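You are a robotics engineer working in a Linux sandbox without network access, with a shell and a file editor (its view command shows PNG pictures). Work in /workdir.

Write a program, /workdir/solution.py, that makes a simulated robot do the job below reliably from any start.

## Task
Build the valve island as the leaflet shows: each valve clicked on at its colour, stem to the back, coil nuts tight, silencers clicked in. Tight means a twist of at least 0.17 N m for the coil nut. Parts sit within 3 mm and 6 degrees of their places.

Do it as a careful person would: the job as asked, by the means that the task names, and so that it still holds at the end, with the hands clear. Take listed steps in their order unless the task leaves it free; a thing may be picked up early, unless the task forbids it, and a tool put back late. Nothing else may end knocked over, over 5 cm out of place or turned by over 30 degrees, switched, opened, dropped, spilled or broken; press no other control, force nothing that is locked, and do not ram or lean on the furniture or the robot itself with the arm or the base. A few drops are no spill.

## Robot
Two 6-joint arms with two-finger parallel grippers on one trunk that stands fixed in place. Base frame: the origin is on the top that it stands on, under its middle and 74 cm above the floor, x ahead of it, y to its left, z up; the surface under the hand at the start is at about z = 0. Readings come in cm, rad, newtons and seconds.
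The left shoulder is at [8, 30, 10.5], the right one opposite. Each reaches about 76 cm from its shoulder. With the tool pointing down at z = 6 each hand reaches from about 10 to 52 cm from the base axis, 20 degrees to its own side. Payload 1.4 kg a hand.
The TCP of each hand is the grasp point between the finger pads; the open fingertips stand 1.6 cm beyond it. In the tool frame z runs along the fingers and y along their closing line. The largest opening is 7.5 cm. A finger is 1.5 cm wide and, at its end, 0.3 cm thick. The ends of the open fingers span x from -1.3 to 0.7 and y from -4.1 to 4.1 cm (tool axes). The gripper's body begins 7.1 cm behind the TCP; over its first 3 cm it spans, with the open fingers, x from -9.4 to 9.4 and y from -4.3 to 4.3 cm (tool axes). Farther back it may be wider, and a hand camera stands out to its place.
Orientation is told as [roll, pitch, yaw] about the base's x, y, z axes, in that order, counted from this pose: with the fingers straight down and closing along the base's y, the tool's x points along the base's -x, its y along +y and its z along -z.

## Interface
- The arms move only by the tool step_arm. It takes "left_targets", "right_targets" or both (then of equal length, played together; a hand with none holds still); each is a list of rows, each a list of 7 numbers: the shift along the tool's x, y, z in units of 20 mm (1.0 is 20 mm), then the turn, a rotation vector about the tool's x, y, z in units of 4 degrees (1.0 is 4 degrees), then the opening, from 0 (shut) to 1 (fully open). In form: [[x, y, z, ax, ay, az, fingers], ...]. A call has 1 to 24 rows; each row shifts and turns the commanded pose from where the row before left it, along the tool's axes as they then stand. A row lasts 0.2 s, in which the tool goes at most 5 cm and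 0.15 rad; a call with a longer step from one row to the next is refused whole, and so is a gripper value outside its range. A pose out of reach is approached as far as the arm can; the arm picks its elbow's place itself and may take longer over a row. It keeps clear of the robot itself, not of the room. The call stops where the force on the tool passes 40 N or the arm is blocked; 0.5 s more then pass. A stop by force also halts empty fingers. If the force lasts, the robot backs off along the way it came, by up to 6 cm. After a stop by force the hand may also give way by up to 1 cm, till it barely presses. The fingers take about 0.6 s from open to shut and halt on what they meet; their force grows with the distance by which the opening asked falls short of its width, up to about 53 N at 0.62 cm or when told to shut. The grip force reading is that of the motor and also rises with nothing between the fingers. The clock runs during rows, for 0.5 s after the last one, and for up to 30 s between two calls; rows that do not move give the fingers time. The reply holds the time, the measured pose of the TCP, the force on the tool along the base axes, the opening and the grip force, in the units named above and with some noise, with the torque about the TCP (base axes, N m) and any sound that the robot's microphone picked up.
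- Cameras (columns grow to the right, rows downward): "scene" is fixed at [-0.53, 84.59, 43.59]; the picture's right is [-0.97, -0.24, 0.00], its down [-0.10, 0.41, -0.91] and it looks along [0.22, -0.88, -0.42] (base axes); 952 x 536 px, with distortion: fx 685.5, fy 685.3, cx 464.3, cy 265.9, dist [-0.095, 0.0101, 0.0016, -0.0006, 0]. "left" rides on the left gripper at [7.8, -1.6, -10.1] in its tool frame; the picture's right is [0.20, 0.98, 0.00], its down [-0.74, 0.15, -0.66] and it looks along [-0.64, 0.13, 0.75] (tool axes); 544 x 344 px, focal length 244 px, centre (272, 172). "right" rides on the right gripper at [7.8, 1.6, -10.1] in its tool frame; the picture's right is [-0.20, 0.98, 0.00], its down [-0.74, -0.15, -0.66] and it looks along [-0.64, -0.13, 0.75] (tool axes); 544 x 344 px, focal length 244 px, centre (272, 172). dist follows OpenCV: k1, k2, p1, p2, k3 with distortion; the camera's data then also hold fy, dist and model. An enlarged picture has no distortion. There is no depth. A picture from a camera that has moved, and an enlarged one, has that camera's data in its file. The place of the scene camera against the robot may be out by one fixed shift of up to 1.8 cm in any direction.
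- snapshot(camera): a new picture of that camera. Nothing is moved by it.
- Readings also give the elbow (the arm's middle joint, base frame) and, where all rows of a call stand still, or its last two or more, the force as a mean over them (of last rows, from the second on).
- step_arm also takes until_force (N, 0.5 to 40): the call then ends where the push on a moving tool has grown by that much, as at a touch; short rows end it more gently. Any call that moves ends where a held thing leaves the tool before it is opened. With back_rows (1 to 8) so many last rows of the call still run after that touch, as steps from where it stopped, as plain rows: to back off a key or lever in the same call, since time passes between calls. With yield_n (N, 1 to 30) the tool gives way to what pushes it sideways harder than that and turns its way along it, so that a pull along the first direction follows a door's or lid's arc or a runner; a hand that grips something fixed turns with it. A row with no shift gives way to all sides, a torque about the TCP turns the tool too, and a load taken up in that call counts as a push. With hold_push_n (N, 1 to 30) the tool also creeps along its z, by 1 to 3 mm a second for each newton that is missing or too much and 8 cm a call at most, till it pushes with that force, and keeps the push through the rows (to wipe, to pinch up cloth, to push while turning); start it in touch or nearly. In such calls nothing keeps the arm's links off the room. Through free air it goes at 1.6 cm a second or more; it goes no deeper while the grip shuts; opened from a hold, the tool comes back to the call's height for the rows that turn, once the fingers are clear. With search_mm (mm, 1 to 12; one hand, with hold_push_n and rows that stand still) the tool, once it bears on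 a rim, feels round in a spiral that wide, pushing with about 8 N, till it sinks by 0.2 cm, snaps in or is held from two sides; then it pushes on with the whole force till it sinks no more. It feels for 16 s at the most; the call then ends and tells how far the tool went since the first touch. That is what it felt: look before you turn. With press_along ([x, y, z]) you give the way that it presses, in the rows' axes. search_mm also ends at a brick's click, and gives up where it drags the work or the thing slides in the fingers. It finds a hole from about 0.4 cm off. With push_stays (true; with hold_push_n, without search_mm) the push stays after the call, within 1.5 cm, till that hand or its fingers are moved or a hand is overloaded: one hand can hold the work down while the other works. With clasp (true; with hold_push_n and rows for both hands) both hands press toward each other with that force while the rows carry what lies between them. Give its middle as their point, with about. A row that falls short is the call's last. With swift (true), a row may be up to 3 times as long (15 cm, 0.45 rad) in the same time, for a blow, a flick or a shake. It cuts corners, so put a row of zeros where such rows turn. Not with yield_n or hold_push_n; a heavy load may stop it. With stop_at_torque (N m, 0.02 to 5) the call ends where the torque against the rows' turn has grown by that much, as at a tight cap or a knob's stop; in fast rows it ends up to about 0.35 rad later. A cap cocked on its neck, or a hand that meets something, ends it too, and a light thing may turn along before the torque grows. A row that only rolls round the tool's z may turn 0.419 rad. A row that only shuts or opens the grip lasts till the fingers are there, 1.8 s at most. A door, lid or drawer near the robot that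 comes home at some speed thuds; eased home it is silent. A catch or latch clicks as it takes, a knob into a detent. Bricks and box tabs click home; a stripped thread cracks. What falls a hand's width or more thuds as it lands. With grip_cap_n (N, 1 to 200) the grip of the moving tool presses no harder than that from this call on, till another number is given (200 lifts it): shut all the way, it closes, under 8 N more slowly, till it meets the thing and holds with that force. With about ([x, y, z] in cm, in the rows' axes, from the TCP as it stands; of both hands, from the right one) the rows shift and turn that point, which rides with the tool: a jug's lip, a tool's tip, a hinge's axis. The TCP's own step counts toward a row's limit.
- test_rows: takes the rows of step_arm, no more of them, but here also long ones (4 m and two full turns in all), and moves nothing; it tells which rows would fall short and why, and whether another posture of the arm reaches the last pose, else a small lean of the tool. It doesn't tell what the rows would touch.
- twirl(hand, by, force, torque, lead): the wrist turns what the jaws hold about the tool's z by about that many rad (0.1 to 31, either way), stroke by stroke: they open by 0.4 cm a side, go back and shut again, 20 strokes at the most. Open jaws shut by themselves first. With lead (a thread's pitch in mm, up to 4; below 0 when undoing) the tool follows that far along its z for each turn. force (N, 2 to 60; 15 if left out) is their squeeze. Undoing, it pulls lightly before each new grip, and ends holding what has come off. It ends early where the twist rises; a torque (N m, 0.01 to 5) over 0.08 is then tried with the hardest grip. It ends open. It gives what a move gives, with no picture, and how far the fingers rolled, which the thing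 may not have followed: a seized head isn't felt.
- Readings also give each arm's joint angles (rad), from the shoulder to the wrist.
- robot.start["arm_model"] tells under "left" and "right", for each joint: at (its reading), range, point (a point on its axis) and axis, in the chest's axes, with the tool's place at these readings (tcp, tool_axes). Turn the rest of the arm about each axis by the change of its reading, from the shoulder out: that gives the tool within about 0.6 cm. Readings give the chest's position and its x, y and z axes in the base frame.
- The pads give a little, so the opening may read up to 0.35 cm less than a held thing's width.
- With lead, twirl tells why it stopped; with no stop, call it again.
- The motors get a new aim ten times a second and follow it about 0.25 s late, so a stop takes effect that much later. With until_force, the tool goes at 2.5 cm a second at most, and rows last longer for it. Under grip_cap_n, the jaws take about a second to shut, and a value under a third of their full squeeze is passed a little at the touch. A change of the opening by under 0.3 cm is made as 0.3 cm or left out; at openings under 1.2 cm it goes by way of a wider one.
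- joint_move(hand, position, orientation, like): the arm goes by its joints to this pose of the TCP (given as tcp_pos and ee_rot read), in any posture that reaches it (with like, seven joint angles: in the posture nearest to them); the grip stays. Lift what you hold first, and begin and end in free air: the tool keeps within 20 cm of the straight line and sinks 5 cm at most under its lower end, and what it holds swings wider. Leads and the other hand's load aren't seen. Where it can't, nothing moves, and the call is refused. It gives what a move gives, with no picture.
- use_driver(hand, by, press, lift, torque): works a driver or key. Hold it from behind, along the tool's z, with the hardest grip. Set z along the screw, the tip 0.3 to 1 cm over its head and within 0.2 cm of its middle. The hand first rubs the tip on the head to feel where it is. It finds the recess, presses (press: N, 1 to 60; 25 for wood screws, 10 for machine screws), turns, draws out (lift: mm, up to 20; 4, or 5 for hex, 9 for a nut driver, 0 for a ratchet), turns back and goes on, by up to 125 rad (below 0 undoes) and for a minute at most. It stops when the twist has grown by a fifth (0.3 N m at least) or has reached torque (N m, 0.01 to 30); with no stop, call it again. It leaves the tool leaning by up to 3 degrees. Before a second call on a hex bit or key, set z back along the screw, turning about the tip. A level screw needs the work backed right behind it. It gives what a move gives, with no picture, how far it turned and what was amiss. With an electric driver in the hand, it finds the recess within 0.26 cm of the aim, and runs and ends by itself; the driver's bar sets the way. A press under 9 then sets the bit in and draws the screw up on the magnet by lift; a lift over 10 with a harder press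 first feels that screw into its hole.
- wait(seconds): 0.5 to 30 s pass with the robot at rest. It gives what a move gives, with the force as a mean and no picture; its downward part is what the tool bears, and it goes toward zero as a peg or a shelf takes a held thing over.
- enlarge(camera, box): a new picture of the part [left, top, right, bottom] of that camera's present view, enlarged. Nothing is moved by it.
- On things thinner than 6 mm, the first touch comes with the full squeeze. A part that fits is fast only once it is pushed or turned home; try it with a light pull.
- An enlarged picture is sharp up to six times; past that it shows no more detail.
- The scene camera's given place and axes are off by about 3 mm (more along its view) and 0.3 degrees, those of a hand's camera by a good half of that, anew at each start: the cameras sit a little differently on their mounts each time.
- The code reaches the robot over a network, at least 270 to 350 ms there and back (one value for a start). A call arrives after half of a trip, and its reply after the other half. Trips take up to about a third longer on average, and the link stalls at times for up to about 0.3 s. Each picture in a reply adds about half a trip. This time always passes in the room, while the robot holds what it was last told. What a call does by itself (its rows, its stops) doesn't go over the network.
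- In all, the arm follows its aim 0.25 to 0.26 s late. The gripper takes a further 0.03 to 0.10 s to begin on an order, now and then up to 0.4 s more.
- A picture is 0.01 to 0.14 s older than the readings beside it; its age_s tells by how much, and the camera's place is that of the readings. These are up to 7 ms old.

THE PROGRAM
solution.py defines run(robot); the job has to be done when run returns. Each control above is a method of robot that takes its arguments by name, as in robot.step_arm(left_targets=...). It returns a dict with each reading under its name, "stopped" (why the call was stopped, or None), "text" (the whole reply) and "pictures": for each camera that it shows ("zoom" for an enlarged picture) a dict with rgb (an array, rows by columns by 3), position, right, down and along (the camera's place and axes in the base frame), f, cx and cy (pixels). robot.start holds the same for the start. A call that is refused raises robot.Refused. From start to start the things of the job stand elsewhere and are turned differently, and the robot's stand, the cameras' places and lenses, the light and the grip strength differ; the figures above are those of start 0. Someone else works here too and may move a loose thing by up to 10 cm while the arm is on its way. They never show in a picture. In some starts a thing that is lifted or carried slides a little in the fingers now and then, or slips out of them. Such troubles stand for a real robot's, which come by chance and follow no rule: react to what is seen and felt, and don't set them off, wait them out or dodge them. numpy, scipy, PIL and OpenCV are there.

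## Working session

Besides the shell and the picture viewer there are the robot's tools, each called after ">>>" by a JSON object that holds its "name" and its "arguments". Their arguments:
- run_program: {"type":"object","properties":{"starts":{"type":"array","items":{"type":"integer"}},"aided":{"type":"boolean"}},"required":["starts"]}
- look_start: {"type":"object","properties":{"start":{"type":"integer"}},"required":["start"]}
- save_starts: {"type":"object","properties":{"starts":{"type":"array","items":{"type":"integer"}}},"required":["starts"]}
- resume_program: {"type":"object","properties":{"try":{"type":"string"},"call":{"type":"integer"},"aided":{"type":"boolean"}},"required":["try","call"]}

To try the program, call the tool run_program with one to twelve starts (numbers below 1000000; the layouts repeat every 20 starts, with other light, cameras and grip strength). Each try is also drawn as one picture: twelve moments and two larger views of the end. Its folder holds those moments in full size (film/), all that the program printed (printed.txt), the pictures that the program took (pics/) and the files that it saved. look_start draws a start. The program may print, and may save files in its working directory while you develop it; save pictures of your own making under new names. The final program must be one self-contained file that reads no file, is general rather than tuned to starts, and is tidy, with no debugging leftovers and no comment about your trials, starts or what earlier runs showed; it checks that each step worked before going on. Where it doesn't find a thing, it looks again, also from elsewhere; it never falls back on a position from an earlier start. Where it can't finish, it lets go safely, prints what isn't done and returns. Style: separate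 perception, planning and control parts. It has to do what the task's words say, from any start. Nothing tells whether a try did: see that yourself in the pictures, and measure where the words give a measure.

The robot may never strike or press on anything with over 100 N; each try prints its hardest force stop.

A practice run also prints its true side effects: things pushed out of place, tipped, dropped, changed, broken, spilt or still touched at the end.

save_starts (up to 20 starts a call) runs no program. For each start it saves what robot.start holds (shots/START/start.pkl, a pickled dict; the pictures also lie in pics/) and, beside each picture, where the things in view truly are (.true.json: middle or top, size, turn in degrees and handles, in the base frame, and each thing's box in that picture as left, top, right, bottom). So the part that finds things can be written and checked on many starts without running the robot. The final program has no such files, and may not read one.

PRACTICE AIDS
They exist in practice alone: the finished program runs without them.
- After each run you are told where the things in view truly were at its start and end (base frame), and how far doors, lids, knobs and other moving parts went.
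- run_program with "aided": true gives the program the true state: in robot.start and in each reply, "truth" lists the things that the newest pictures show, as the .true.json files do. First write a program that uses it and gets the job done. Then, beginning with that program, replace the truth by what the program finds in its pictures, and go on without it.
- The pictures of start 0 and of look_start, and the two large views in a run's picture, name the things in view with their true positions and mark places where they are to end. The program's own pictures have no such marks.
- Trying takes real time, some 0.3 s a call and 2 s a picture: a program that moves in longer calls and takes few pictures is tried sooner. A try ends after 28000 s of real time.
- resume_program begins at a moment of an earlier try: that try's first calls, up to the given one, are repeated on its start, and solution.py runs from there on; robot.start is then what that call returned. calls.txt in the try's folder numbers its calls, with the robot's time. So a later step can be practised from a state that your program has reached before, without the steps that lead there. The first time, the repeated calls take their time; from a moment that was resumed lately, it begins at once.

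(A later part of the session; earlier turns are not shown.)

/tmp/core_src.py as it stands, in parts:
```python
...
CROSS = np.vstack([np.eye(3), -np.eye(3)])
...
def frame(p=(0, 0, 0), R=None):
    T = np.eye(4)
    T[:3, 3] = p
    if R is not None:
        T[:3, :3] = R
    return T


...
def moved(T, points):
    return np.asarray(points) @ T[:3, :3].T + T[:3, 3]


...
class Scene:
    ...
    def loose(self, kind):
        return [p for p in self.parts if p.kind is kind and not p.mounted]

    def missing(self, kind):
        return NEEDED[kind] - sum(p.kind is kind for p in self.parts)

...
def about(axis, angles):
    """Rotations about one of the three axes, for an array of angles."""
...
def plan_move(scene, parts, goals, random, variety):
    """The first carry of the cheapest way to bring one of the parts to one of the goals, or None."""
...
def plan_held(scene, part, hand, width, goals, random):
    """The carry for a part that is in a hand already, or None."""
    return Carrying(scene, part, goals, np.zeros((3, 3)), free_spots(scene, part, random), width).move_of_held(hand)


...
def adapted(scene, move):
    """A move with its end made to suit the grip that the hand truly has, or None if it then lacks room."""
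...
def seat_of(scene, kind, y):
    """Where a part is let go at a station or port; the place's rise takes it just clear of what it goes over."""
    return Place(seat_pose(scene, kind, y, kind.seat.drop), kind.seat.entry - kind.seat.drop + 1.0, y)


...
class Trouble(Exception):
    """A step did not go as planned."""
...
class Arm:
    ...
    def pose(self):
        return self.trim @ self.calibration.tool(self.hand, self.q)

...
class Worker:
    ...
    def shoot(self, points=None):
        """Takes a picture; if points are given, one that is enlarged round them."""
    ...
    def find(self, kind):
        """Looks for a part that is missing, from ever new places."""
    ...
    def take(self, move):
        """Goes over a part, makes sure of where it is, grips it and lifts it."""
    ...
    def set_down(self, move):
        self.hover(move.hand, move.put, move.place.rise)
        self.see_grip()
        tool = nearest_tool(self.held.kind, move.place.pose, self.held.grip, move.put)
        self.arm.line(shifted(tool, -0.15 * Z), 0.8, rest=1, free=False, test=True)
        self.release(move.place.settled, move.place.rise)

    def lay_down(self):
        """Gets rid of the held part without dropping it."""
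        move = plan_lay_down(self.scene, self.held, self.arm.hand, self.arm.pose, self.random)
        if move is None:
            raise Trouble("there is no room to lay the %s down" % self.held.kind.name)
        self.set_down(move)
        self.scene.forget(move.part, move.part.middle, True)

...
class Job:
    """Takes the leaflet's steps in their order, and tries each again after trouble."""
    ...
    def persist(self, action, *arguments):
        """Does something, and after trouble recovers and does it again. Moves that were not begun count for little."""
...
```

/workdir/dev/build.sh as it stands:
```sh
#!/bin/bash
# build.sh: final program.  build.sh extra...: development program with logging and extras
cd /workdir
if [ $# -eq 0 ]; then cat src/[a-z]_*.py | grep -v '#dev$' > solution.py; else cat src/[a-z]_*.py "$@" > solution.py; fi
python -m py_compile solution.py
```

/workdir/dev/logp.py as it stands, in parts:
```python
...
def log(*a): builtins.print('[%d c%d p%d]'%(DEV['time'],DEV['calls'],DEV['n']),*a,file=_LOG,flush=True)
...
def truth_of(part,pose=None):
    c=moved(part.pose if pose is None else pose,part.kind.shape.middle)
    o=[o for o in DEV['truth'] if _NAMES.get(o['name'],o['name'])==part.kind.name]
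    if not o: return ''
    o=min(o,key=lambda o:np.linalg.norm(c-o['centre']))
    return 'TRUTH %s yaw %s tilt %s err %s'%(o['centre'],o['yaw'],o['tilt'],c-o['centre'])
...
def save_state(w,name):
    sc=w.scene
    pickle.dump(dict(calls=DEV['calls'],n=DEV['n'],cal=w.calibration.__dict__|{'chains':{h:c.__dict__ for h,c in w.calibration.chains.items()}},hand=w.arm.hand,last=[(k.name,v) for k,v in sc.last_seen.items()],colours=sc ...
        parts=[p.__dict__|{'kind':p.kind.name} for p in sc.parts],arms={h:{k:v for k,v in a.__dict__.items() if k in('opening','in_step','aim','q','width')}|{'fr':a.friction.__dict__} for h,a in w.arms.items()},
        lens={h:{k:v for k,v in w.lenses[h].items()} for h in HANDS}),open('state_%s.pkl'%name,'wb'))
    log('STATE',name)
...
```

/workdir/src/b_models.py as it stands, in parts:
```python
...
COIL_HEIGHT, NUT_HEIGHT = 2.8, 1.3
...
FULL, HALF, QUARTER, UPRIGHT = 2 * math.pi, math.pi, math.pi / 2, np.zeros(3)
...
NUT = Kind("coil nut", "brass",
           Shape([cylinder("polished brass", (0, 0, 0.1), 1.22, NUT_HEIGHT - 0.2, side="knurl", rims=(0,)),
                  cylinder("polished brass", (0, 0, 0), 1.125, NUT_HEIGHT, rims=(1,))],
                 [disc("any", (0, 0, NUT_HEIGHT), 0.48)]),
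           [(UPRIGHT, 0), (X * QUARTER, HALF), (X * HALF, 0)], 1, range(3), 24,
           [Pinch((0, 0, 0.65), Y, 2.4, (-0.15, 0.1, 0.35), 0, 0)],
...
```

```bash
cd /workdir; sed -n 1,112p src/e_scene.py; sed -n 150,400p src/g_planning.py
```

```text
# ======================================================================================
# Perception: the scene as it is known from all pictures
# ======================================================================================

GOOD_PART, FAIR_PART, GOOD_MANIFOLD, GOOD_FINGERS = 0.55, 0.4, 0.55, 0.6
WORK_ZONE = 34
LOOKS = {"brass": ["brass", "glare"]}


class Part:
    """A part. While it is held, grip is its pose in the tool's frame and width is the fingers' opening.

    It needs a regrasp if it would not go on from that grip, or if its label could not be seen where it lay.
    Once it is mounted, seat is its y on the manifold; it is home when it has clicked, and firm when that is checked.
    """

    def __init__(self, kind, pose, quality):
        self.kind, self.pose, self.quality = kind, pose, quality
        self.grip, self.width, self.needs_regrasp, self.mishaps = None, None, False, 0
        self.seat, self.home, self.firm = None, False, False
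        self.turns, self.proud, self.label = 0.0, 0.0, np.zeros(len(CUBE))

    @property
    def mounted(self):
        return self.seat is not None

    @property
    def middle(self):
        return moved(self.pose, self.kind.body)

    @property
    def overturned(self):
        """Whether it is a nut that stands on its rim or is upside down."""
        return self.kind is NUT and self.pose[2, 2] < 0.5

    @property
    def label_known(self):
        """Whether a coil's pose beats all its turns; which way up it is does not count while the label faces down."""
        rivals = np.delete(self.label, [0, CUBE_FLIPPED] if self.pose[2, 0] > 0.7 else [0])
        return self.label[0] - rivals.max() > 1.2

    def weigh_label(self, shot, others):
        """Adds a picture's evidence on how a coil is turned, and gives it the likeliest pose."""
        self.label += coil_evidence(shot, self.pose, others, self.mishaps and not self.firm)
        best = CUBE[self.label.argmax()]
        self.pose = self.pose @ best
        self.label = self.label[[np.abs(CUBE - best @ turn).sum((1, 2)).argmin() for turn in CUBE]]

    def doubt_label(self):
        """Forgets the evidence on a mounted coil's label, but for a slight belief that the coil has not turned."""
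        self.label = np.r_[0.4, np.zeros(3), np.full(len(CUBE) - 4, -9.0)]

    def upset(self):
        """Notes a mishap, after which the part may lie in any way."""
        self.mishaps, self.label = self.mishaps + 1, np.zeros(len(CUBE))


class Clutter:
    """What else stands on the table: wherever no picture has shown the bare mat, or a known thing, behind a place."""

    CELL = 0.5
    LEVELS = np.array([0.3, 1.0, 2.0, 3.5, 5.0, 7.0, 9.0, 11.0, 13.0])

    def __init__(self):
        axes = [np.arange(low, high, self.CELL) for low, high in zip(FIELD_LOW, FIELD_HIGH)]
        self.upright = np.stack(np.meshgrid(*axes, self.LEVELS, indexing="ij"), -1).astype(np.float32)
        self.leaning = self.upright + np.outer(self.LEVELS / LEAFLET_SLOPE, X).astype(np.float32)
        self.unseen = np.ones((2, *self.upright.shape[:3]), bool)
        self._field = None

    def carve(self, shot, known, held=()):
        mat = cv2.morphologyEx((shot.colours.like("mat") > 0.5).astype(np.uint8), cv2.MORPH_OPEN, round_kernel(5))
        tape = (shot.colours.like("yellow") > 0.3) & cv2.dilate(mat, round_kernel(21))
        floor = cv2.morphologyEx(mat | tape | shot.covered(known), cv2.MORPH_CLOSE, round_kernel(5))
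        floor = (floor > 0) & ~shot.covered(shot.hand_bodies() + list(held))
        for points, unseen in zip((self.upright, self.leaning), self.unseen):
            pixels = shot.pixels(points[unseen])
            free = shot.view.inside(pixels)
            free[free] = floor[tuple(pixels[free, ::-1].astype(int).T)]
            unseen[unseen] = ~free
        self._field = None

    def heights(self):
        """Columns where something may stand, and slopes where a leaflet may lean."""
        columns = np.r_[0, self.LEVELS[1:], self.LEVELS[-1] + 1][np.cumprod(self.unseen[0], axis=2).sum(2)]
        columns = ndimage.grey_opening(columns, size=(2, 2))
        leaning = ndimage.binary_opening(self.unseen[1].all(2), np.ones((3, 16)))
        leaning[:int((24 - FIELD_LOW[0]) / self.CELL)] = False
        columns[ndimage.binary_dilation(leaning, np.ones((11, 3)))] = 0
        behind = np.cumsum(np.cumsum(leaning, axis=0) > 0, axis=0) * self.CELL
        return np.where(behind > 0, np.minimum(behind * LEAFLET_SLOPE, 27), columns)

    def distance(self, points):
        if self._field is None:
            heights = self.heights()[..., None]
            empty = (np.arange(64) * self.CELL > heights) | (heights == 0)
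            self._field = (ndimage.distance_transform_edt(empty) * self.CELL - 0.25).astype(np.float32)
        index = (points - np.r_[FIELD_LOW, 0]) / self.CELL
        return ndimage.map_coordinates(self._field, index.T, order=1, mode="nearest")


class Scene:
    def __init__(self, calibration):
        self.calibration = calibration
        self.colours, self.manifold_shape, self.rack = None, None, None
        self.parts, self.clutter, self.last_seen = [], Clutter(), {}

    @property
    def manifold(self):
        return self.calibration.manifold()
        if normals is None:
            worth = worth * ramp(-rays[..., 2], 0.3, 0.8) * (1 - 0.3 * ramp(-rays[..., 2], 0.9, 0.97))
        else:
            worth = worth * ramp(-(rays * normals).sum(2), 0.2, 0.5)
        effort = 0.04 * np.abs(q - q_now).sum(1)
        best = (0.0, None)
        for i in np.argsort(effort - worth.mean(1))[:80]:
            if worth[i].mean() - effort[i] > best[0] and self.clearance(q[i], SHUT)[0] > 2:
                bodies = hand_bodies(tools[i], SHUT) + self.scene.bodies()
                seen = cast(bodies, (tools[i] @ mount)[:3, 3], rays[i])[0] > ranges[i] - 0.3
                best = max(best, ((worth[i] * seen).mean() - effort[i], q[i]), key=lambda pair: pair[0])
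        return best


@functools.lru_cache
def grasps_of(kind):
    """All grasps of a kind of part: the tool's pose in the part's frame, the width gripped, and a cost."""
    poses, widths, costs = [], [], []
    for point, axis, width, depths, aside, cost in kind.pinches:
        hand = hand_balls("left", round(width + 2 * LEAST_GAP, 1))
        endwise = axis[2] != 0
        closings = (axis,) if kind.round and not endwise else (axis, -axis)
        steps = range(1 if kind.round and endwise else 48)
        for closing, step, depth, side in itertools.product(closings, steps, depths, sorted({-aside, 0, aside})):
            z = rotation(axis * step * 7.5 * DEG) @ (X if endwise else -Z)
            x = np.cross(closing, z)
            T = frame(point + (depth - FINGER_TIP) * z + side * x, np.c_[x, closing, z])
            if (kind.shape.distance(moved(T, hand[:, :3])) - hand[:, 3]).min() > 0.2:
                poses.append(T)
                widths.append(width)
                shallow = 0.8 * (1 - depth / max(depths)) + 6 * max(0, OVERLAP - depth - point[2])
                costs.append(cost + shallow + 0.6 * (side != 0))
    return np.array(poses), np.array(widths), np.array(costs)


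class Place:
    """Where a part may be, and how far the hand must be able to rise there.

    A seat has its y on the manifold. A part that is let go aslant settles in another pose.
    """

    def __init__(self, pose, rise, y=None, settled=None):
        self.pose, self.rise, self.y, self.is_seat = pose, rise, y, y is not None
        self.settled = pose if settled is None else settled


def rise_over(kind, pose):
    """How far the hand must rise for its fingertips to clear a part."""
    return np.ptp(moved(pose, kind.shape.corners)[:, 2]) + 1.5


def spots_turned(spots):
    return [frame(spot, about(2, yaw)) for spot in spots for yaw in np.arange(0, FULL, 20 * DEG)]


def tipping_places(nut, spots):
    """Where an overturned nut goes next: on its rim, or from there on its foot. It tips the last bit by itself."""
    angle = QUARTER if nut.pose[2, 2] < -0.5 else 0.0
    aslant, settled = NUT.resting(X * (angle + 15 * DEG)), NUT.resting(X * angle)
    return [Place(spot @ aslant, rise_over(NUT, aslant), settled=spot @ settled) for spot in spots_turned(spots)]


class Move:
    """One carry: which hand takes which part with what tool pose and width, and where the part goes."""

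    def __init__(self, part, hand, tool, width, place, put, cost):
        self.part, self.hand, self.tool, self.width = part, hand, tool, width
        self.place, self.put, self.cost = place, put, cost


class Carrying:
    """Plans how one part gets to one of its goals, if need be by way of free spots on the table.

    A node is one hand in one grasp with the part at one place. Nodes are costed roughly in bulk, and checked
    for room only when the cheapest chain of carries uses them. The slant is a further cost on the directions of
    the tool's axes, which brings about other grasps than those that have led to trouble.
    """

    def __init__(self, scene, part, goals, slant, spots=(), width=None):
        self.scene, self.part = scene, part
        self.grasps, self.widths, self.grasp_costs = grasps_of(part.kind)
        if part.grip is not None:
            self.grasps = np.concatenate([self.grasps, inverse(part.grip)[None]])
            self.widths, self.grasp_costs = np.r_[self.widths, width], np.r_[self.grasp_costs, 1.0]
        self.rooms = {hand: Room(scene, hand, dict.fromkeys(HANDS, PARKED), part) for hand in HANDS}
        self.places, self.nodes = [], []
        self._add([Place(part.pose, rise_over(part.kind, part.pose))])
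        goals = tipping_places(part, spots) if spots and part.overturned else goals
        self._add(goals)
        ways = [n for n in part.kind.steady if spots and (part.mishaps or n < part.kind.usual)]
        for rest, period in (part.kind.rests[n] for n in ways):
            rise = rise_over(part.kind, rest)
            self._add([Place(spot @ rest, rise) for spot in (spots_turned(spots) if period else map(frame, spots))])
        self.place, self.hand, self.grasp, self.tool, self.cost = (np.concatenate(a) for a in zip(*self.nodes))
        self.key = self.hand * len(self.grasps) + self.grasp
        self.cost += (self.tool[:, :3, :3] * slant).sum((1, 2)) + np.linalg.norm(slant, axis=0).sum()
        self.final = (self.place > 0) & (self.place <= len(goals))
        self.checked = np.zeros(len(self.cost), bool)

    def _add(self, places):
        """Adds the nodes of places that differ only by a shift and a yaw."""
        first, seats, kind = len(self.places), places[0].is_seat, self.part.kind
        self.places += places
        local = (kind.alike[:, None] @ self.grasps).reshape(-1, 4, 4)
        grasp = np.tile(np.arange(len(self.grasps)), len(kind.alike))
        tools = places[0].pose @ local
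        cover = hand_balls("left", 3.0)
        lowest = (tools[:, 2, :3] @ cover[:, :3].T + tools[:, 2, 3:] - cover[:, 3]).min(1)
        tilt = np.arccos(np.clip(-tools[:, 2, 2], -1, 1))
        uneven = np.abs(tools[:, 2, 1])
        keep = (lowest > 0.04) & (uneven < (0.2 if first else 0.45)) & (tilt < (kind.seat.tilt if seats else 1.05))
        cost = (self.grasp_costs[grasp] + (1.5 if seats else 0.6) * tilt + 3 * uneven)[keep]
        tools = np.array([place.pose for place in places])[:, None] @ local[keep]
        if seats:
            cost = cost + 0.3 * (1 + tools[..., 0, 0]) + 2 * np.maximum(0, -tools[..., 2, 0] - 0.35)
        for number, hand in enumerate(HANDS):
            margin = self.rooms[hand].joint_margin(tools, places[0].rise)
            place, index = np.nonzero(margin > JOINT_MARGIN)
            self.nodes.append((first + place, np.full(len(place), number), grasp[keep][index], tools[place, index],
                               (cost + 3 * np.maximum(0, 0.25 - margin))[place, index]))

    def _check(self, node):
        hand, place = HANDS[self.hand[node]], self.places[self.place[node]]
        room, tool = self.rooms[hand], self.tool[node]
        q = self.scene.calibration.posture(hand, [tool, shifted(tool, place.rise * Z)])
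        things, table, robot = room.around(q, self.widths[self.grasp[node]] + LEAST_GAP).min(1)
        if self.place[node] and not place.is_seat:
            things = min(things, room.at_points(moved(place.pose, self.part.kind.shape.skin)).min() - 1)
        self.checked[node] = True
        self.cost[node] += np.maximum(0, (0.7 - things, 0.25 - table, 2.5 - robot)) @ (2.5, 4, 1.2)
        if things < 0.1 or robot < -1.3:
            self.cost[node] = np.inf

    def _cheapest(self, held):
        """The nodes of the cheapest chain: take, put, take, put and so on; a held part is not taken first."""
        start, interim = self.place == 0, (self.place > 0) & ~self.final
        putting = np.where(self.final, self.cost, np.inf)
        for _ in range(4):
            onward = np.full(2 * len(self.grasps), np.inf)
            np.minimum.at(onward, self.key, putting)
            taking = self.cost + onward[self.key]
            leaving = np.full(len(self.places), np.inf)
            np.minimum.at(leaving, self.place, taking)
            putting = np.where(interim, self.cost + REGRASP_COST + leaving[self.place], putting)
        choice, chain = np.where(start, taking, np.inf) if held is None else np.where(held, putting, np.inf), []
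        if not np.isfinite(choice.min(initial=np.inf)):
            return np.inf, []
        total = choice.min()
        while not (chain and self.final[chain[-1]]):
            chain.append(node := int(choice.argmin()))
            if (len(chain) + (held is not None)) % 2:
                choice = np.where(self.key == self.key[node], putting, np.inf)
            else:
                choice = np.where(self.place == self.place[node], taking, np.inf)
        return total, chain

    def _solve(self, held=None):
        for _ in range(600):
            total, chain = self._cheapest(held)
            if self.checked[chain].all():
                return total, chain
            for node in chain:
                if not self.checked[node]:
                    self._check(node)
        return np.inf, []

    def first_move(self):
        for node in np.flatnonzero(self.place == 0):
            self._check(node)
        total, chain = self._solve()
        return self._move(*chain[:2], total) if chain else None

    def move_of_held(self, hand):
        """Where the part goes next from the grip that a hand has on it."""
        held = self.key == (HANDS.index(hand) + 1) * len(self.grasps) - 1
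        self.cost[held & self.final] += 20 * self.part.needs_regrasp
        total, chain = self._solve(held)
        return self._move(chain[0], chain[0], total) if chain else None

    def _move(self, take, put, total):
        return Move(self.part, HANDS[self.hand[take]], self.tool[take], self.widths[self.grasp[take]],
                    self.places[self.place[put]], self.tool[put], total)


def free_spots(scene, part, random, count=14):
    """Spots of bare table, well spread, where a part can be set down and taken again."""
    x, y = np.meshgrid(np.arange(11.0, 44, 1.5), scene.manifold[1, 3] + np.arange(-27.0, 27, 1.5))
    spots = np.c_[x.ravel(), y.ravel(), np.zeros(x.size)]
    room = Room(scene, HANDS[0], dict.fromkeys(HANDS, PARKED), part)
    ring = np.vstack([about(2, np.arange(8) * math.pi / 4) @ X * radius for radius in (1.5, 4)]) + Z * 0.5
    spots = spots[room.at_points((spots[:, None] + ring).reshape(-1, 3)).reshape(len(spots), -1).min(1) > 1.5]
    chosen = list(spots[random.permutation(len(spots))[:1]])
    while 0 < len(chosen) < min(count, len(spots)):
        chosen.append(spots[np.linalg.norm(spots[:, None] - chosen, axis=2).min(1).argmax()])
    return chosen


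def plan_move(scene, parts, goals, random, variety):
    """The first carry of the cheapest way to bring one of the parts to one of the goals, or None."""
    def cheapest(moves):
        return min(filter(None, moves), key=lambda move: move.cost, default=None)

    slant = random.normal(0, 0.15, (3, 3)) * variety
    direct = cheapest(Carrying(scene, part, goals, slant).first_move() for part in parts)
    if direct and direct.cost < REGRASP_COST + 2:
        return direct
    return cheapest(Carrying(scene, part, goals, slant, free_spots(scene, part, random)).first_move() for part in parts)


def plan_held(scene, part, hand, width, goals, random):
    """The carry for a part that is in a hand already, or None."""
    return Carrying(scene, part, goals, np.zeros((3, 3)), free_spots(scene, part, random), width).move_of_held(hand)


def plan_lay_down(scene, part, hand, tool, random):
    """A carry that lays a held part on the nearest bare table just as it hangs, or None."""
    room, pose = Room(scene, hand, dict.fromkeys(HANDS, PARKED)), tool @ part.grip
    lowest = min(moved(pose, part.kind.shape.corners)[:, 2].min(), tool[2, 3] - FINGER_TIP)
    for shift in sorted(free_spots(scene, part, random, 40) - np.r_[pose[:2, 3], lowest], key=np.linalg.norm):
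        put = shifted(tool, shift)
        q = scene.calibration.posture(hand, put)
        if room.joint_margin(put, 4) > 0 and room.around(q[None], FULL_OPENING)[::2].min() > 0:
            return Move(part, hand, tool, None, Place(shifted(pose, shift), rise_over(part.kind, pose)), put, 0)
    return None


def adapted(scene, move):
    """A move with its end made to suit the grip that the hand truly has, or None if it then lacks room."""
    put = nearest_tool(move.part.kind, move.place.pose, move.part.grip, move.put)
    room = Room(scene, move.hand, dict.fromkeys(HANDS, PARKED))
    clearances = room.around(scene.calibration.posture(move.hand, put)[None], move.width + LEAST_GAP)[:, 0]
    if room.joint_margin(put, move.place.rise) < JOINT_MARGIN / 3 or (clearances < (-0.1, -0.35, -1.5)).any():
        return None
    return Move(move.part, move.hand, move.tool, move.width, move.place, put, move.cost)


def seat_pose(scene, kind, y, above=0.0):
    return scene.manifold @ kind.seated(y, above)


def seat_of(scene, kind, y):
    """Where a part is let go at a station or port; the place's rise takes it just clear of what it goes over."""
    return Place(seat_pose(scene, kind, y, kind.seat.drop), kind.seat.entry - kind.seat.drop + 1.0, y)


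def nearest_tool(kind, pose, grip, near):
    """The tool pose that has a held part at a pose: of those that are alike, the nearest to another."""
    if kind.round:
        R = (inverse(pose) @ near @ grip)[:3, :3]
        return pose @ turned(Z * math.atan2(R[1, 0] - R[0, 1], R[0, 0] + R[1, 1])) @ inverse(grip)
    return min(pose @ kind.alike @ inverse(grip), key=lambda tool: separation(tool, near)[1])
```

```bash
cd /workdir; cat > dev/e21.py <<'E'

def _tip_once(self):
    f,scene=self.fitter,self.scene
    if f.held is None:
        if scene.missing(NUT): f.find(NUT)
        nuts=[p for p in scene.loose(NUT) if p.overturned]
        log('nuts',[(p.middle,p.pose[2,2]) for p in scene.loose(NUT)])
        if not nuts: return False
        move=plan_move(scene,nuts,[seat_of(scene,NUT,0)],f.random,np.clip(self.attempt-1,0,3))
        if move is None: raise Trouble('no plan')
        f.take(move);move=adapted(scene,move)
    else: move=None
    move=move or plan_held(scene,f.held,f.arm.hand,f.arm.width,[seat_of(scene,NUT,0)],f.random)
    if move is None:
        f.lay_down();raise Trouble('cannot')
    log('tipping to',move.place.pose[:3,3],move.place.pose[2,2],'tilt',np.degrees(np.arccos(-move.put[2,2])))
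    f.set_down(move)
    f.shoot(moved(move.part.pose,CROSS*4));log('after',move.part.middle,move.part.pose[2,2],truth_of(move.part))
    return True
def _test(self):
    global PATIENCE
    PATIENCE=4
    f=self.fitter
    self.persist(f.measure_fingers);self.persist(self.survey);save_state(f,'survey')
    for nut in self.scene.loose(NUT)[:2]:
        nut.pose=nut.pose@frame(NUT_HEIGHT*Z,about(0,HALF));nut.mishaps=1
    for i in range(7):
        if not self.persist(_tip_once,self): break
    return []
Job.build=_test
E
dev/build.sh dev/logp.py dev/e21.py
```

```text
(no output)
```

>>> {"name": "run_program", "arguments": {"starts": [100,101,102,103], "aided": true}}

```text
start 100: the program ran to its end; ended at 323 s after 129 calls; force stops 0; side effects: none; picture: runs/061_start100/film.png
truly, at the start (base frame, cm): black gasket middle [43.2, 23.8, 1.6], turned -90.0 degrees; solenoid coil middle [15.9, -12.4, 1.4], turned -139.0 degrees; black gasket middle [43.2, 17.8, 1.6], turned -90.0 degrees; solenoid coil middle [15.8, -4.1, 1.4], turned 40.0 degrees; black gasket middle [43.2, 11.8, 1.6], turned -90.0 degrees; solenoid coil middle [29.4, -5.6, 1.4], turned -143.0 degrees; red valve middle [33.6, 9.7, 1.6], turned -39.0 degrees; coil nut middle [17.9, 30.4, 0.7], turned 109.0 degrees; yellow valve middle [32.9, 33.0, 3.4], turned -93.0 degrees; coil nut middle [13.6, 20.4, 0.7], turned -145.0 degrees; blue valve middle [32.9, 25.1, 1.6], turned 129.0 degrees; coil nut middle [31.5, 40.2, 0.7], turned -71.0 degrees; silencer middle [43.2, 5.8, 2.9], turned -90.0 degrees; silencer middle [43.2, 0.8, 2.9], turned -90.0 degrees; bowl guard middle [20.7, -37.0, 7.7], turned -90.0 degrees; new element middle [20.7, -24.0, 1.7], turned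 -90.0 degrees
truly, at the end (base frame, cm): black gasket middle [43.2, 23.8, 1.6], turned -90.0 degrees; solenoid coil middle [15.9, -12.4, 1.4], turned -139.0 degrees; black gasket middle [43.2, 17.8, 1.6], turned -90.0 degrees; solenoid coil middle [15.8, -4.1, 1.4], turned 40.0 degrees; black gasket middle [43.2, 11.8, 1.6], turned -90.0 degrees; solenoid coil middle [29.4, -5.6, 1.4], turned -143.0 degrees; red valve middle [33.6, 9.7, 1.6], turned -39.0 degrees; coil nut middle [28.0, -14.9, 0.7], turned 23.0 degrees; yellow valve middle [32.9, 33.0, 3.4], turned -93.0 degrees; coil nut middle [23.2, -9.8, 1.1], turned 41.0 degrees; blue valve middle [32.9, 25.1, 1.6], turned 129.0 degrees; coil nut middle [31.5, 40.2, 0.7], turned -71.0 degrees; silencer middle [43.2, 5.8, 2.9], turned -90.0 degrees; silencer middle [43.2, 0.8, 2.9], turned -90.0 degrees; baffle nut middle [20.7, -37.0, 9.4], turned -90.0 degrees; filter bowl middle [20.7, -37.0, 8.2], turned -90.0 degrees
Setback: the coil nut is not where it was
Setback: the coil nut is not where it was
Not done: not mounted: 3 x gasket; not mounted: 1 x red valve; not mounted: 1 x yellow valve; not mounted: 1 x blue valve; not mounted: 3 x coil; not mounted: 3 x coil nut; not mounted: 2 x silencer

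start 101: the program ran to its end; ended at 444 s after 180 calls; force stops 0; side effects: none; picture: runs/061_start101/film.png
truly, at the start (base frame, cm): black gasket middle [43.3, 28.5, 1.6], turned -88.0 degrees; black gasket middle [43.2, 22.8, 1.6], turned -90.0 degrees; solenoid coil middle [20.7, 3.6, 1.4], turned -113.0 degrees; black gasket middle [43.2, 16.8, 1.6], turned -90.0 degrees; solenoid coil middle [23.4, -1.2, 1.4], turned -88.0 degrees; red valve middle [33.2, 10.2, 3.4], turned -89.0 degrees; coil nut middle [12.7, 37.1, 0.7], turned -101.0 degrees; yellow valve middle [31.0, 34.4, 1.6], turned -100.0 degrees; coil nut middle [19.2, 45.3, 0.7], turned 67.0 degrees; blue valve middle [33.7, 19.5, 1.6], turned 50.0 degrees; coil nut middle [31.8, 42.7, 0.7], turned 66.0 degrees; silencer middle [43.2, 10.8, 2.9], turned -90.0 degrees; silencer middle [39.3, 5.3, 0.9], turned -106.0 degrees; baffle nut middle [20.7, -32.0, 9.4], turned -90.0 degrees; filter bowl middle [20.7, -32.0, 8.2], turned -90.0 degrees; bowl guard middle [20.7, -32.0, 7.7], turned -90.0 degrees
truly, at the end (base frame, cm): black gasket middle [43.3, 28.5, 1.6], turned -88.0 degrees; black gasket middle [43.2, 22.8, 1.6], turned -90.0 degrees; solenoid coil middle [20.7, 3.6, 1.4], turned -113.0 degrees; black gasket middle [43.2, 16.8, 1.6], turned -90.0 degrees; solenoid coil middle [23.4, -1.2, 1.4], turned -88.0 degrees; red valve middle [33.2, 10.2, 3.4], turned -89.0 degrees; coil nut middle [22.5, -8.9, 1.1], turned 19.0 degrees; yellow valve middle [31.0, 34.4, 1.6], turned -100.0 degrees; coil nut middle [31.7, 0.1, 1.1], turned 81.0 degrees; blue valve middle [33.7, 19.5, 1.6], turned 50.0 degrees; coil nut middle [31.8, 42.7, 0.7], turned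 66.0 degrees; silencer middle [43.2, 10.8, 2.9], turned -90.0 degrees; silencer middle [39.3, 5.3, 0.9], turned -106.0 degrees; scrap tray middle [21.7, -48.5, 1.5], turned -90.0 degrees; valve ball middle [38.7, 56.0, 2.1], turned -90.0 degrees; valve ball middle [38.7, 60.4, 2.1], turned -90.0 degrees
Setback: the coil nut is not where it was
Setback: the coil nut is not where it was
Not done: not mounted: 3 x gasket; not mounted: 1 x red valve; not mounted: 1 x yellow valve; not mounted: 1 x blue valve; not mounted: 3 x coil; not mounted: 3 x coil nut; not mounted: 2 x silencer

start 102: the program ran to its end; ended at 346 s after 134 calls; force stops 0; side effects: none; picture: runs/061_start102/film.png
truly, at the start (base frame, cm): black gasket middle [48.2, 23.8, 1.6], turned -90.0 degrees; solenoid coil middle [25.2, -6.9, 1.4], turned -29.0 degrees; black gasket middle [48.2, 17.8, 1.6], turned -90.0 degrees; solenoid coil middle [35.1, -9.3, 1.4], turned 121.0 degrees; black gasket middle [48.2, 11.8, 1.6], turned -90.0 degrees; solenoid coil middle [36.9, -2.4, 1.4], turned -87.0 degrees; red valve middle [37.6, 11.9, 3.4], turned -87.0 degrees; coil nut middle [32.7, 36.0, 0.7], turned -151.0 degrees; yellow valve middle [39.2, 26.3, 3.4], turned -90.0 degrees; coil nut middle [19.6, 20.4, 0.7], turned 33.0 degrees; blue valve middle [41.6, 19.6, 1.6], turned 62.0 degrees; coil nut middle [28.5, 31.4, 0.7], turned -95.0 degrees; silencer middle [37.6, 3.4, 0.9], turned -90.0 degrees; silencer middle [43.8, 1.6, 0.9], turned -120.0 degrees; air filter leaflet middle [52.6, -39.0, 13.3], turned -90.0 degrees; bowl guard middle [25.7, -37.0, 7.7], turned -90.0 degrees
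truly, at the end (base frame, cm): black gasket middle [48.2, 23.8, 1.6], turned -90.0 degrees; solenoid coil middle [25.2, -6.9, 1.4], turned -29.0 degrees; black gasket middle [48.2, 17.8, 1.6], turned -90.0 degrees; solenoid coil middle [35.1, -9.3, 1.4], turned 121.0 degrees; black gasket middle [48.2, 11.8, 1.6], turned -90.0 degrees; solenoid coil middle [36.9, -2.4, 1.4], turned -87.0 degrees; red valve middle [37.6, 11.9, 3.4], turned -87.0 degrees; coil nut middle [32.7, 36.0, 0.7], turned -151.0 degrees; yellow valve middle [39.2, 26.3, 3.4], turned -90.0 degrees; blue valve middle [41.6, 19.6, 1.6], turned 62.0 degrees; coil nut middle [10.6, -14.5, 0.7], turned 27.0 degrees; silencer middle [37.6, 3.4, 0.9], turned -90.0 degrees; baffle nut middle [25.7, -37.0, 9.4], turned -90.0 degrees; filter bowl middle [25.7, -37.0, 8.2], turned -90.0 degrees; bowl guard middle [25.7, -37.0, 7.7], turned -90.0 degrees; clogged element middle [25.7, -37.0, 6.9], turned -90.0 degrees
Setback: the coil nut is not where it was
Setback: the coil nut is not where it was
Not done: not mounted: 3 x gasket; not mounted: 1 x red valve; not mounted: 1 x yellow valve; not mounted: 1 x blue valve; not mounted: 3 x coil; not mounted: 3 x coil nut; not mounted: 2 x silencer

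start 103: the program ran to its end; ended at 250 s after 97 calls; force stops 0; side effects: none; picture: runs/061_start103/film.png
truly, at the start (base frame, cm): black gasket middle [43.2, 13.8, 1.6], turned -90.0 degrees; solenoid coil middle [10.4, -14.3, 1.4], turned -166.0 degrees; black gasket middle [43.2, 7.8, 1.6], turned -90.0 degrees; solenoid coil middle [40.0, -21.1, 1.4], turned 147.0 degrees; black gasket middle [43.2, 1.8, 1.6], turned -90.0 degrees; solenoid coil middle [35.5, -11.8, 1.4], turned 154.0 degrees; red valve middle [33.2, 0.8, 1.6], turned -166.0 degrees; coil nut middle [17.8, 24.1, 0.7], turned -58.0 degrees; yellow valve middle [33.7, 16.6, 1.6], turned -175.0 degrees; coil nut middle [23.8, 23.6, 0.7], turned 18.0 degrees; blue valve middle [31.8, 9.1, 3.4], turned -91.0 degrees; coil nut middle [37.9, 24.1, 0.7], turned -161.0 degrees; silencer middle [43.2, -4.2, 2.9], turned -90.0 degrees; silencer middle [44.2, -15.5, 0.9], turned -2.0 degrees; valve ball middle [38.7, 41.0, 2.1], turned -90.0 degrees; new element middle [20.7, -34.0, 1.7], turned -90.0 degrees
truly, at the end (base frame, cm): black gasket middle [43.2, 13.8, 1.6], turned -90.0 degrees; solenoid coil middle [10.4, -14.3, 1.4], turned -166.0 degrees; black gasket middle [43.2, 7.8, 1.6], turned -90.0 degrees; solenoid coil middle [32.7, -23.3, 1.4], turned 140.0 degrees; solenoid coil middle [35.5, -11.8, 1.4], turned 154.0 degrees; red valve middle [33.2, 0.8, 1.6], turned -166.0 degrees; coil nut middle [31.1, -19.8, 1.1], turned -120.0 degrees; yellow valve middle [33.7, 16.6, 1.6], turned -175.0 degrees; coil nut middle [23.8, 23.6, 0.7], turned 18.0 degrees; blue valve middle [31.8, 9.1, 3.4], turned -91.0 degrees; coil nut middle [37.9, 24.1,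 0.7], turned -161.0 degrees; silencer middle [44.2, -15.5, 0.9], turned -2.0 degrees; baffle nut middle [20.7, -47.0, 9.4], turned -90.0 degrees; filter bowl middle [20.7, -47.0, 8.2], turned -90.0 degrees; bowl guard middle [20.7, -47.0, 7.7], turned -90.0 degrees; clogged element middle [20.7, -47.0, 6.9], turned -90.0 degrees
Setback: the coil nut is not where it was
Setback: the coil nut is not where it was
Not done: not mounted: 3 x gasket; not mounted: 1 x red valve; not mounted: 1 x yellow valve; not mounted: 1 x blue valve; not mounted: 3 x coil; not mounted: 3 x coil nut; not mounted: 2 x silencer
```

```bash
cd /workdir; for s in 100 101 102 103; do echo == $s; sed -n '/STATE survey/,$p' runs/061_start$s/log.txt | grep -v "grip q\|at grasp\|STATE" | cut -c1-220; done
```

```text
== 100
[137 c56 p20] nuts [(array([13.56, 20.41,  0.65]), np.float64(-0.9999998160940703)), (array([17.92, 30.34,  0.64]), np.float64(-0.999999926090459)), (array([31.48, 39.95,  0.64]), np.float64(0.9999960991657402))]
[172 c60 p21] leaning 0.71 0.71 [20.99  1.25  0.01]
[172 c60 p21] take coil nut left shift [-0.12 -0.17 -0.01] tilt 30 open 4.4 sag 0.06 q 0.71 TRUTH [17.9, 30.4, 0.7] yaw 109.0 tilt 0 err [-0.1  -0.25 -0.06] -> None
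[182 c68 p22] tipping to [ 26.96 -14.05   1.48] -0.25881904510252063 tilt 44.6005504459686
[207 c79 p24] after [ 27.5  -14.36   1.21] 6.123233995736766e-17 TRUTH [28.0, -14.9, 0.7] yaw 23.0 tilt 0 err [-0.5   0.54  0.51]
[207 c79 p24] nuts [(array([13.56, 20.41,  0.65]), np.float64(-0.9999998160940703)), (array([ 27.5 , -14.36,   1.21]), np.float64(6.123233995736766e-17)), (array([31.48, 39.95,  0.64]), np.float64(0.9999960991657402))]
[237 c87 p25] leaning 0.16 0.17 [ 7.45 12.8   2.39]
[237 c87 p25] locate failed 0.16 1.00 [ 27.5  -14.36   1.21] TRUTH [28.0, -14.9, 0.7] yaw 23.0 tilt 0 err [-0.5   0.54  0.51]
[237 c87 p25] TROUBLE the coil nut is not where it was
[242 c91 p26] find coil nut [ 27.5  -14.36   0.  ] 1 0
[242 c91 p26] nuts [(array([13.56, 20.41,  0.65]), np.float64(-0.9999998160940703)), (array([31.48, 39.95,  0.64]), np.float64(0.9999960991657402)), (array([ 27.78, -15.07,   0.64]), np.float64(0.9999991466820197))]
[256 c95 p27] leaning 0.85 0.87 [1.64 2.09 3.07]
[256 c95 p27] take coil nut right shift [-0.04 -0.43 -0.  ] tilt 37 open 4.4 sag 0.39 q 0.85 TRUTH [13.6, 20.4, 0.7] yaw -145.0 tilt 0 err [-0.09 -0.43 -0.05] -> None
[272 c106 p28] tipping to [ 23.4  -10.34   1.48] -0.25881904510252063 tilt 37.05167658021769
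[293 c116 p30] after [23.   -9.86  1.21] 6.123233995736766e-17 TRUTH [23.2, -9.8, 1.1] yaw 41.0 tilt 90 err [-0.2  -0.06  0.11]
[293 c116 p30] nuts [(array([23.  , -9.86,  1.21]), np.float64(6.123233995736766e-17)), (array([31.48, 39.95,  0.64]), np.float64(0.9999960991657402)), (array([ 27.78, -15.07,   0.64]), np.float64(0.9999991466820197))]
[309 c123 p31] leaning 0.47 0.47 [0.38 0.24 0.07]
[309 c123 p31] locate failed 0.47 1.00 [23.   -9.86  1.21] TRUTH [23.2, -9.8, 1.1] yaw 41.0 tilt 90 err [-0.2  -0.06  0.11]
[309 c123 p31] TROUBLE the coil nut is not where it was
[315 c127 p32] find coil nut [23.   -9.86  0.  ] 1 0
[315 c127 p32] nuts [(array([31.48, 39.95,  0.64]), np.float64(0.9999960991657402)), (array([ 27.78, -15.07,   0.64]), np.float64(0.9999991466820197)), (array([ 23.75, -10.54,   0.65]), np.float64(0.9999972616171848))]
[323 c129 p32] END real 224 s cpu 72
== 101
[134 c56 p20] nuts [(array([18.83, 45.02,  0.64]), np.float64(-0.9999996166827266)), (array([12.51, 36.57,  0.63]), np.float64(-0.9999995823904916)), (array([31.56, 42.45,  0.62]), np.float64(0.999999374973173))]
[175 c61 p21] leaning 0.71 0.77 [  2.75 -24.43   0.54]
[175 c61 p21] take coil nut left shift [ 0.02 -0.08 -0.  ] tilt 30 open 4.4 sag -0.02 q 0.71 TRUTH [19.2, 45.3, 0.7] yaw 67.0 tilt 0 err [-0.34 -0.37 -0.06] -> None
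[187 c69 p22] tipping to [31.38 -0.41  1.48] -0.25881904510252063 tilt 45.36193480641197
[206 c79 p24] after [32.   -0.52  1.21] 6.123233995736766e-17 TRUTH [31.7, 0.1, 1.1] yaw 81.0 tilt 90 err [ 0.3  -0.62  0.11]
[206 c79 p24] nuts [(array([32.  , -0.52,  1.21]), np.float64(6.123233995736766e-17)), (array([12.51, 36.57,  0.63]), np.float64(-0.9999995823904916)), (array([31.56, 42.45,  0.62]), np.float64(0.999999374973173))]
[220 c83 p25] leaning 0.52 0.53 [ 3.64 -1.88  0.02]
[220 c83 p25] locate failed 0.52 1.00 [32.   -0.52  1.21] TRUTH [31.7, 0.1, 1.1] yaw 81.0 tilt 90 err [ 0.3  -0.62  0.11]
[220 c83 p25] TROUBLE the coil nut is not where it was
[226 c87 p26] find coil nut [32.   -0.52  0.  ] 1 1
[246 c94 p27] find coil nut [32.    8.48  0.  ] 1 1
[250 c97 p28] find coil nut [32.   -9.52  0.  ] 1 1
[257 c100 p29] find coil nut [41.   -0.52  0.  ] 1 1
[263 c103 p30] find coil nut [23.   -0.52  0.  ] 1 1
[280 c109 p31] find coil nut [39.18 17.67  0.  ] 1 0
[280 c109 p31] nuts [(array([12.51, 36.57,  0.63]), np.float64(-0.9999995823904916)), (array([31.56, 42.45,  0.62]), np.float64(0.999999374973173)), (array([ 17.82, -26.14,   0.66]), np.float64(0.9999914812318406))]
[298 c114 p32] leaning 0.79 0.76 [ 2.03  2.41 -0.08]
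[298 c114 p32] take coil nut left shift [-0.15  0.35 -0.  ] tilt 30 open 3.9 sag 0.26 q 0.79 TRUTH [12.7, 37.1, 0.7] yaw -101.0 tilt 0 err [-0.35 -0.18 -0.07] -> None
[309 c122 p33] tipping to [42.1  -5.85  1.48] -0.25881904510252063 tilt 44.95370371227067
[334 c133 p35] after [42.5  -6.33  1.21] 6.123233995736766e-17 TRUTH [42.1, -6.5, 1.1] yaw -141.0 tilt 90 err [0.4  0.17 0.11]
[334 c133 p35] nuts [(array([42.5 , -6.33,  1.21]), np.float64(6.123233995736766e-17)), (array([31.56, 42.45,  0.62]), np.float64(0.999999374973173)), (array([ 17.82, -26.14,   0.66]), np.float64(0.9999914812318406))]
[360 c142 p36] leaning 0.66 0.65 [-8.6  11.59 -0.63]
[360 c142 p36] take coil nut right shift [-0.39 -0.37  0.01] tilt 21 open 4.4 sag -0.65 q 0.66 TRUTH [42.1, -6.5, 1.1] yaw -141.0 tilt 90 err [ 0.   -0.18  0.11] -> None
[373 c151 p37] tipping to [23.22 -9.94  1.21] 6.123233995736766e-17 tilt 24.79179216403582
[398 c162 p39] after [23.   -9.33  1.21] 6.123233995736766e-17 TRUTH [22.5, -8.9, 1.1] yaw 19.0 tilt 90 err [ 0.5  -0.43  0.11]
[398 c162 p39] nuts [(array([23.  , -9.33,  1.21]), np.float64(6.123233995736766e-17)), (array([31.56, 42.45,  0.62]), np.float64(0.999999374973173)), (array([ 17.82, -26.14,   0.66]), np.float64(0.9999914812318406))]
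[415 c169 p40] leaning 0.32 0.32 [-35.43  -5.81  -4.06]
[415 c169 p40] locate failed 0.32 1.00 [23.   -9.33  1.21] TRUTH [22.5, -8.9, 1.1] yaw 19.0 tilt 90 err [ 0.5  -0.43  0.11]
[415 c169 p40] TROUBLE the coil nut is not where it was
[434 c177 p41] find coil nut [23.   -9.33  0.  ] 1 0
[434 c177 p41] nuts [(array([31.56, 42.45,  0.62]), np.float64(0.999999374973173)), (array([ 17.82, -26.14,   0.66]), np.float64(0.9999914812318406)), (array([22.75, -8.62,  0.64]), np.float64(0.9999989415961757))]
[444 c180 p41] END real 289 s cpu 82
== 102
[137 c56 p20] nuts [(array([28.65, 31.54,  0.63]), np.float64(-0.9999999080393179)), (array([19.62, 20.67,  0.65]), np.float64(-0.9999999636906247)), (array([32.94, 36.22,  0.65]), np.float64(0.9999996000337104))]
[173 c60 p21] leaning 0.66 0.71 [11.16  6.6  -0.01]
[173 c60 p21] take coil nut left shift [ 0.13 -0.21  0.  ] tilt 29 open 4.4 sag -0.02 q 0.66 TRUTH [19.6, 20.4, 0.7] yaw 33.0 tilt 0 err [ 0.15  0.06 -0.05] -> None
[184 c68 p22] tipping to [ 42.5  -10.56   1.48] -0.25881904510252063 tilt 45.01728679747074
[211 c79 p24] after [ 42.5  -11.19   1.21] 6.123233995736766e-17 TRUTH [42.8, -12.3, 0.7] yaw -156.0 tilt 0 err [-0.3   1.11  0.51]
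[211 c79 p24] nuts [(array([28.65, 31.54,  0.63]), np.float64(-0.9999999080393179)), (array([ 42.5 , -11.19,   1.21]), np.float64(6.123233995736766e-17)), (array([32.94, 36.22,  0.65]), np.float64(0.9999996000337104))]
[241 c87 p25] leaning 0.17 0.32 [30.25  1.87 -3.74]
[241 c87 p25] locate failed 0.17 1.00 [ 42.5  -11.19   1.21] TRUTH [42.8, -12.3, 0.7] yaw -156.0 tilt 0 err [-0.3   1.11  0.51]
[241 c87 p25] TROUBLE the coil nut is not where it was
[247 c91 p26] find coil nut [ 42.5  -11.19   0.  ] 1 0
[247 c91 p26] nuts [(array([28.65, 31.54,  0.63]), np.float64(-0.9999999080393179)), (array([32.94, 36.22,  0.65]), np.float64(0.9999996000337104)), (array([ 42.84, -12.18,   0.65]), np.float64(0.9999981004906117))]
[267 c98 p27] leaning 0.72 0.71 [ 0.32 -3.37 -0.04]
[267 c98 p27] take coil nut left shift [ 0.09 -0.02 -0.  ] tilt 30 open 4.4 sag -0.11 q 0.72 TRUTH [28.5, 31.4, 0.7] yaw -95.0 tilt 0 err [ 0.23  0.11 -0.07] -> None
[278 c106 p28] tipping to [ 11.4  -13.66   1.48] -0.25881904510252063 tilt 45.04857397530091
[304 c117 p30] after [ 11.   -14.14   1.21] 6.123233995736766e-17 TRUTH [10.6, -14.5, 0.7] yaw 27.0 tilt 0 err [0.4  0.36 0.51]
[304 c117 p30] nuts [(array([ 11.  , -14.14,   1.21]), np.float64(6.123233995736766e-17)), (array([32.94, 36.22,  0.65]), np.float64(0.9999996000337104)), (array([ 42.84, -12.18,   0.65]), np.float64(0.9999981004906117))
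[328 c125 p31] leaning 0.37 0.53 [-18.39  13.67  -8.66]
[328 c125 p31] locate failed 0.37 0.99 [ 11.   -14.14   1.21] TRUTH [10.6, -14.5, 0.7] yaw 27.0 tilt 0 err [0.4  0.36 0.51]
[328 c125 p31] TROUBLE the coil nut is not where it was
[334 c129 p32] find coil nut [ 11.   -14.14   0.  ] 1 1
[338 c132 p33] find coil nut [11.   -5.14  0.  ] 1 0
[338 c132 p33] nuts [(array([32.94, 36.22,  0.65]), np.float64(0.9999996000337104)), (array([ 42.84, -12.18,   0.65]), np.float64(0.9999981004906117)), (array([ 10.69, -14.71,   0.65]), np.float64(0.9999994993811474))]
[345 c134 p33] END real 231 s cpu 66
== 103
[135 c54 p19] nuts [(array([17.87, 24.28,  0.64]), np.float64(-0.9999997462860354)), (array([23.93, 23.78,  0.64]), np.float64(-0.9999990658774632)), (array([38.11, 24.39,  0.65]), np.float64(0.9999999568113969))]
[170 c58 p20] leaning 0.52 0.53 [17.85  3.37  0.17]
[170 c58 p20] locate failed 0.52 1.00 [23.93 23.78  0.64] TRUTH [23.8, 23.6, 0.7] yaw 18.0 tilt 0 err [ 0.13  0.18 -0.06]
[170 c58 p20] TROUBLE the coil nut is not where it was
[177 c62 p21] find coil nut [23.93 23.78  0.  ] 1 0
[177 c62 p21] nuts [(array([17.87, 24.28,  0.64]), np.float64(-0.9999997462860354)), (array([38.11, 24.39,  0.65]), np.float64(0.9999999568113969)), (array([23.97, 23.65,  0.64]), np.float64(0.9999998871472598))]
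[193 c67 p22] leaning 0.81 0.80 [-0.55  0.86 -0.16]
[193 c67 p22] take coil nut left shift [-0.3   0.09 -0.  ] tilt 30 open 4.4 sag 0.22 q 0.81 TRUTH [17.8, 24.1, 0.7] yaw -58.0 tilt 0 err [-0.23  0.27 -0.06] -> None
[204 c75 p23] tipping to [ 31.46 -19.24   1.48] -0.25881904510252063 tilt 43.38103914217612
[220 c84 p25] after [ 32.   -19.56   1.21] 6.123233995736766e-17 TRUTH [31.1, -19.8, 1.1] yaw -120.0 tilt 90 err [0.9  0.24 0.11]
[220 c84 p25] nuts [(array([ 32.  , -19.56,   1.21]), np.float64(6.123233995736766e-17)), (array([38.11, 24.39,  0.65]), np.float64(0.9999999568113969)), (array([23.97, 23.65,  0.64]), np.float64(0.9999998871472598))]
[238 c91 p26] leaning 0.33 0.35 [21.63  9.12 -4.46]
[238 c91 p26] locate failed 0.33 1.00 [ 32.   -19.56   1.21] TRUTH [31.1, -19.8, 1.1] yaw -120.0 tilt 90 err [0.9  0.24 0.11]
[238 c91 p26] TROUBLE the coil nut is not where it was
[243 c95 p27] find coil nut [ 32.   -19.56   0.  ] 1 0
[243 c95 p27] nuts [(array([38.11, 24.39,  0.65]), np.float64(0.9999999568113969)), (array([23.97, 23.65,  0.64]), np.float64(0.9999998871472598)), (array([ 31.39, -20.04,   0.66]), np.float64(0.9999988185093638))]
[249 c97 p27] END real 173 s cpu 55
```

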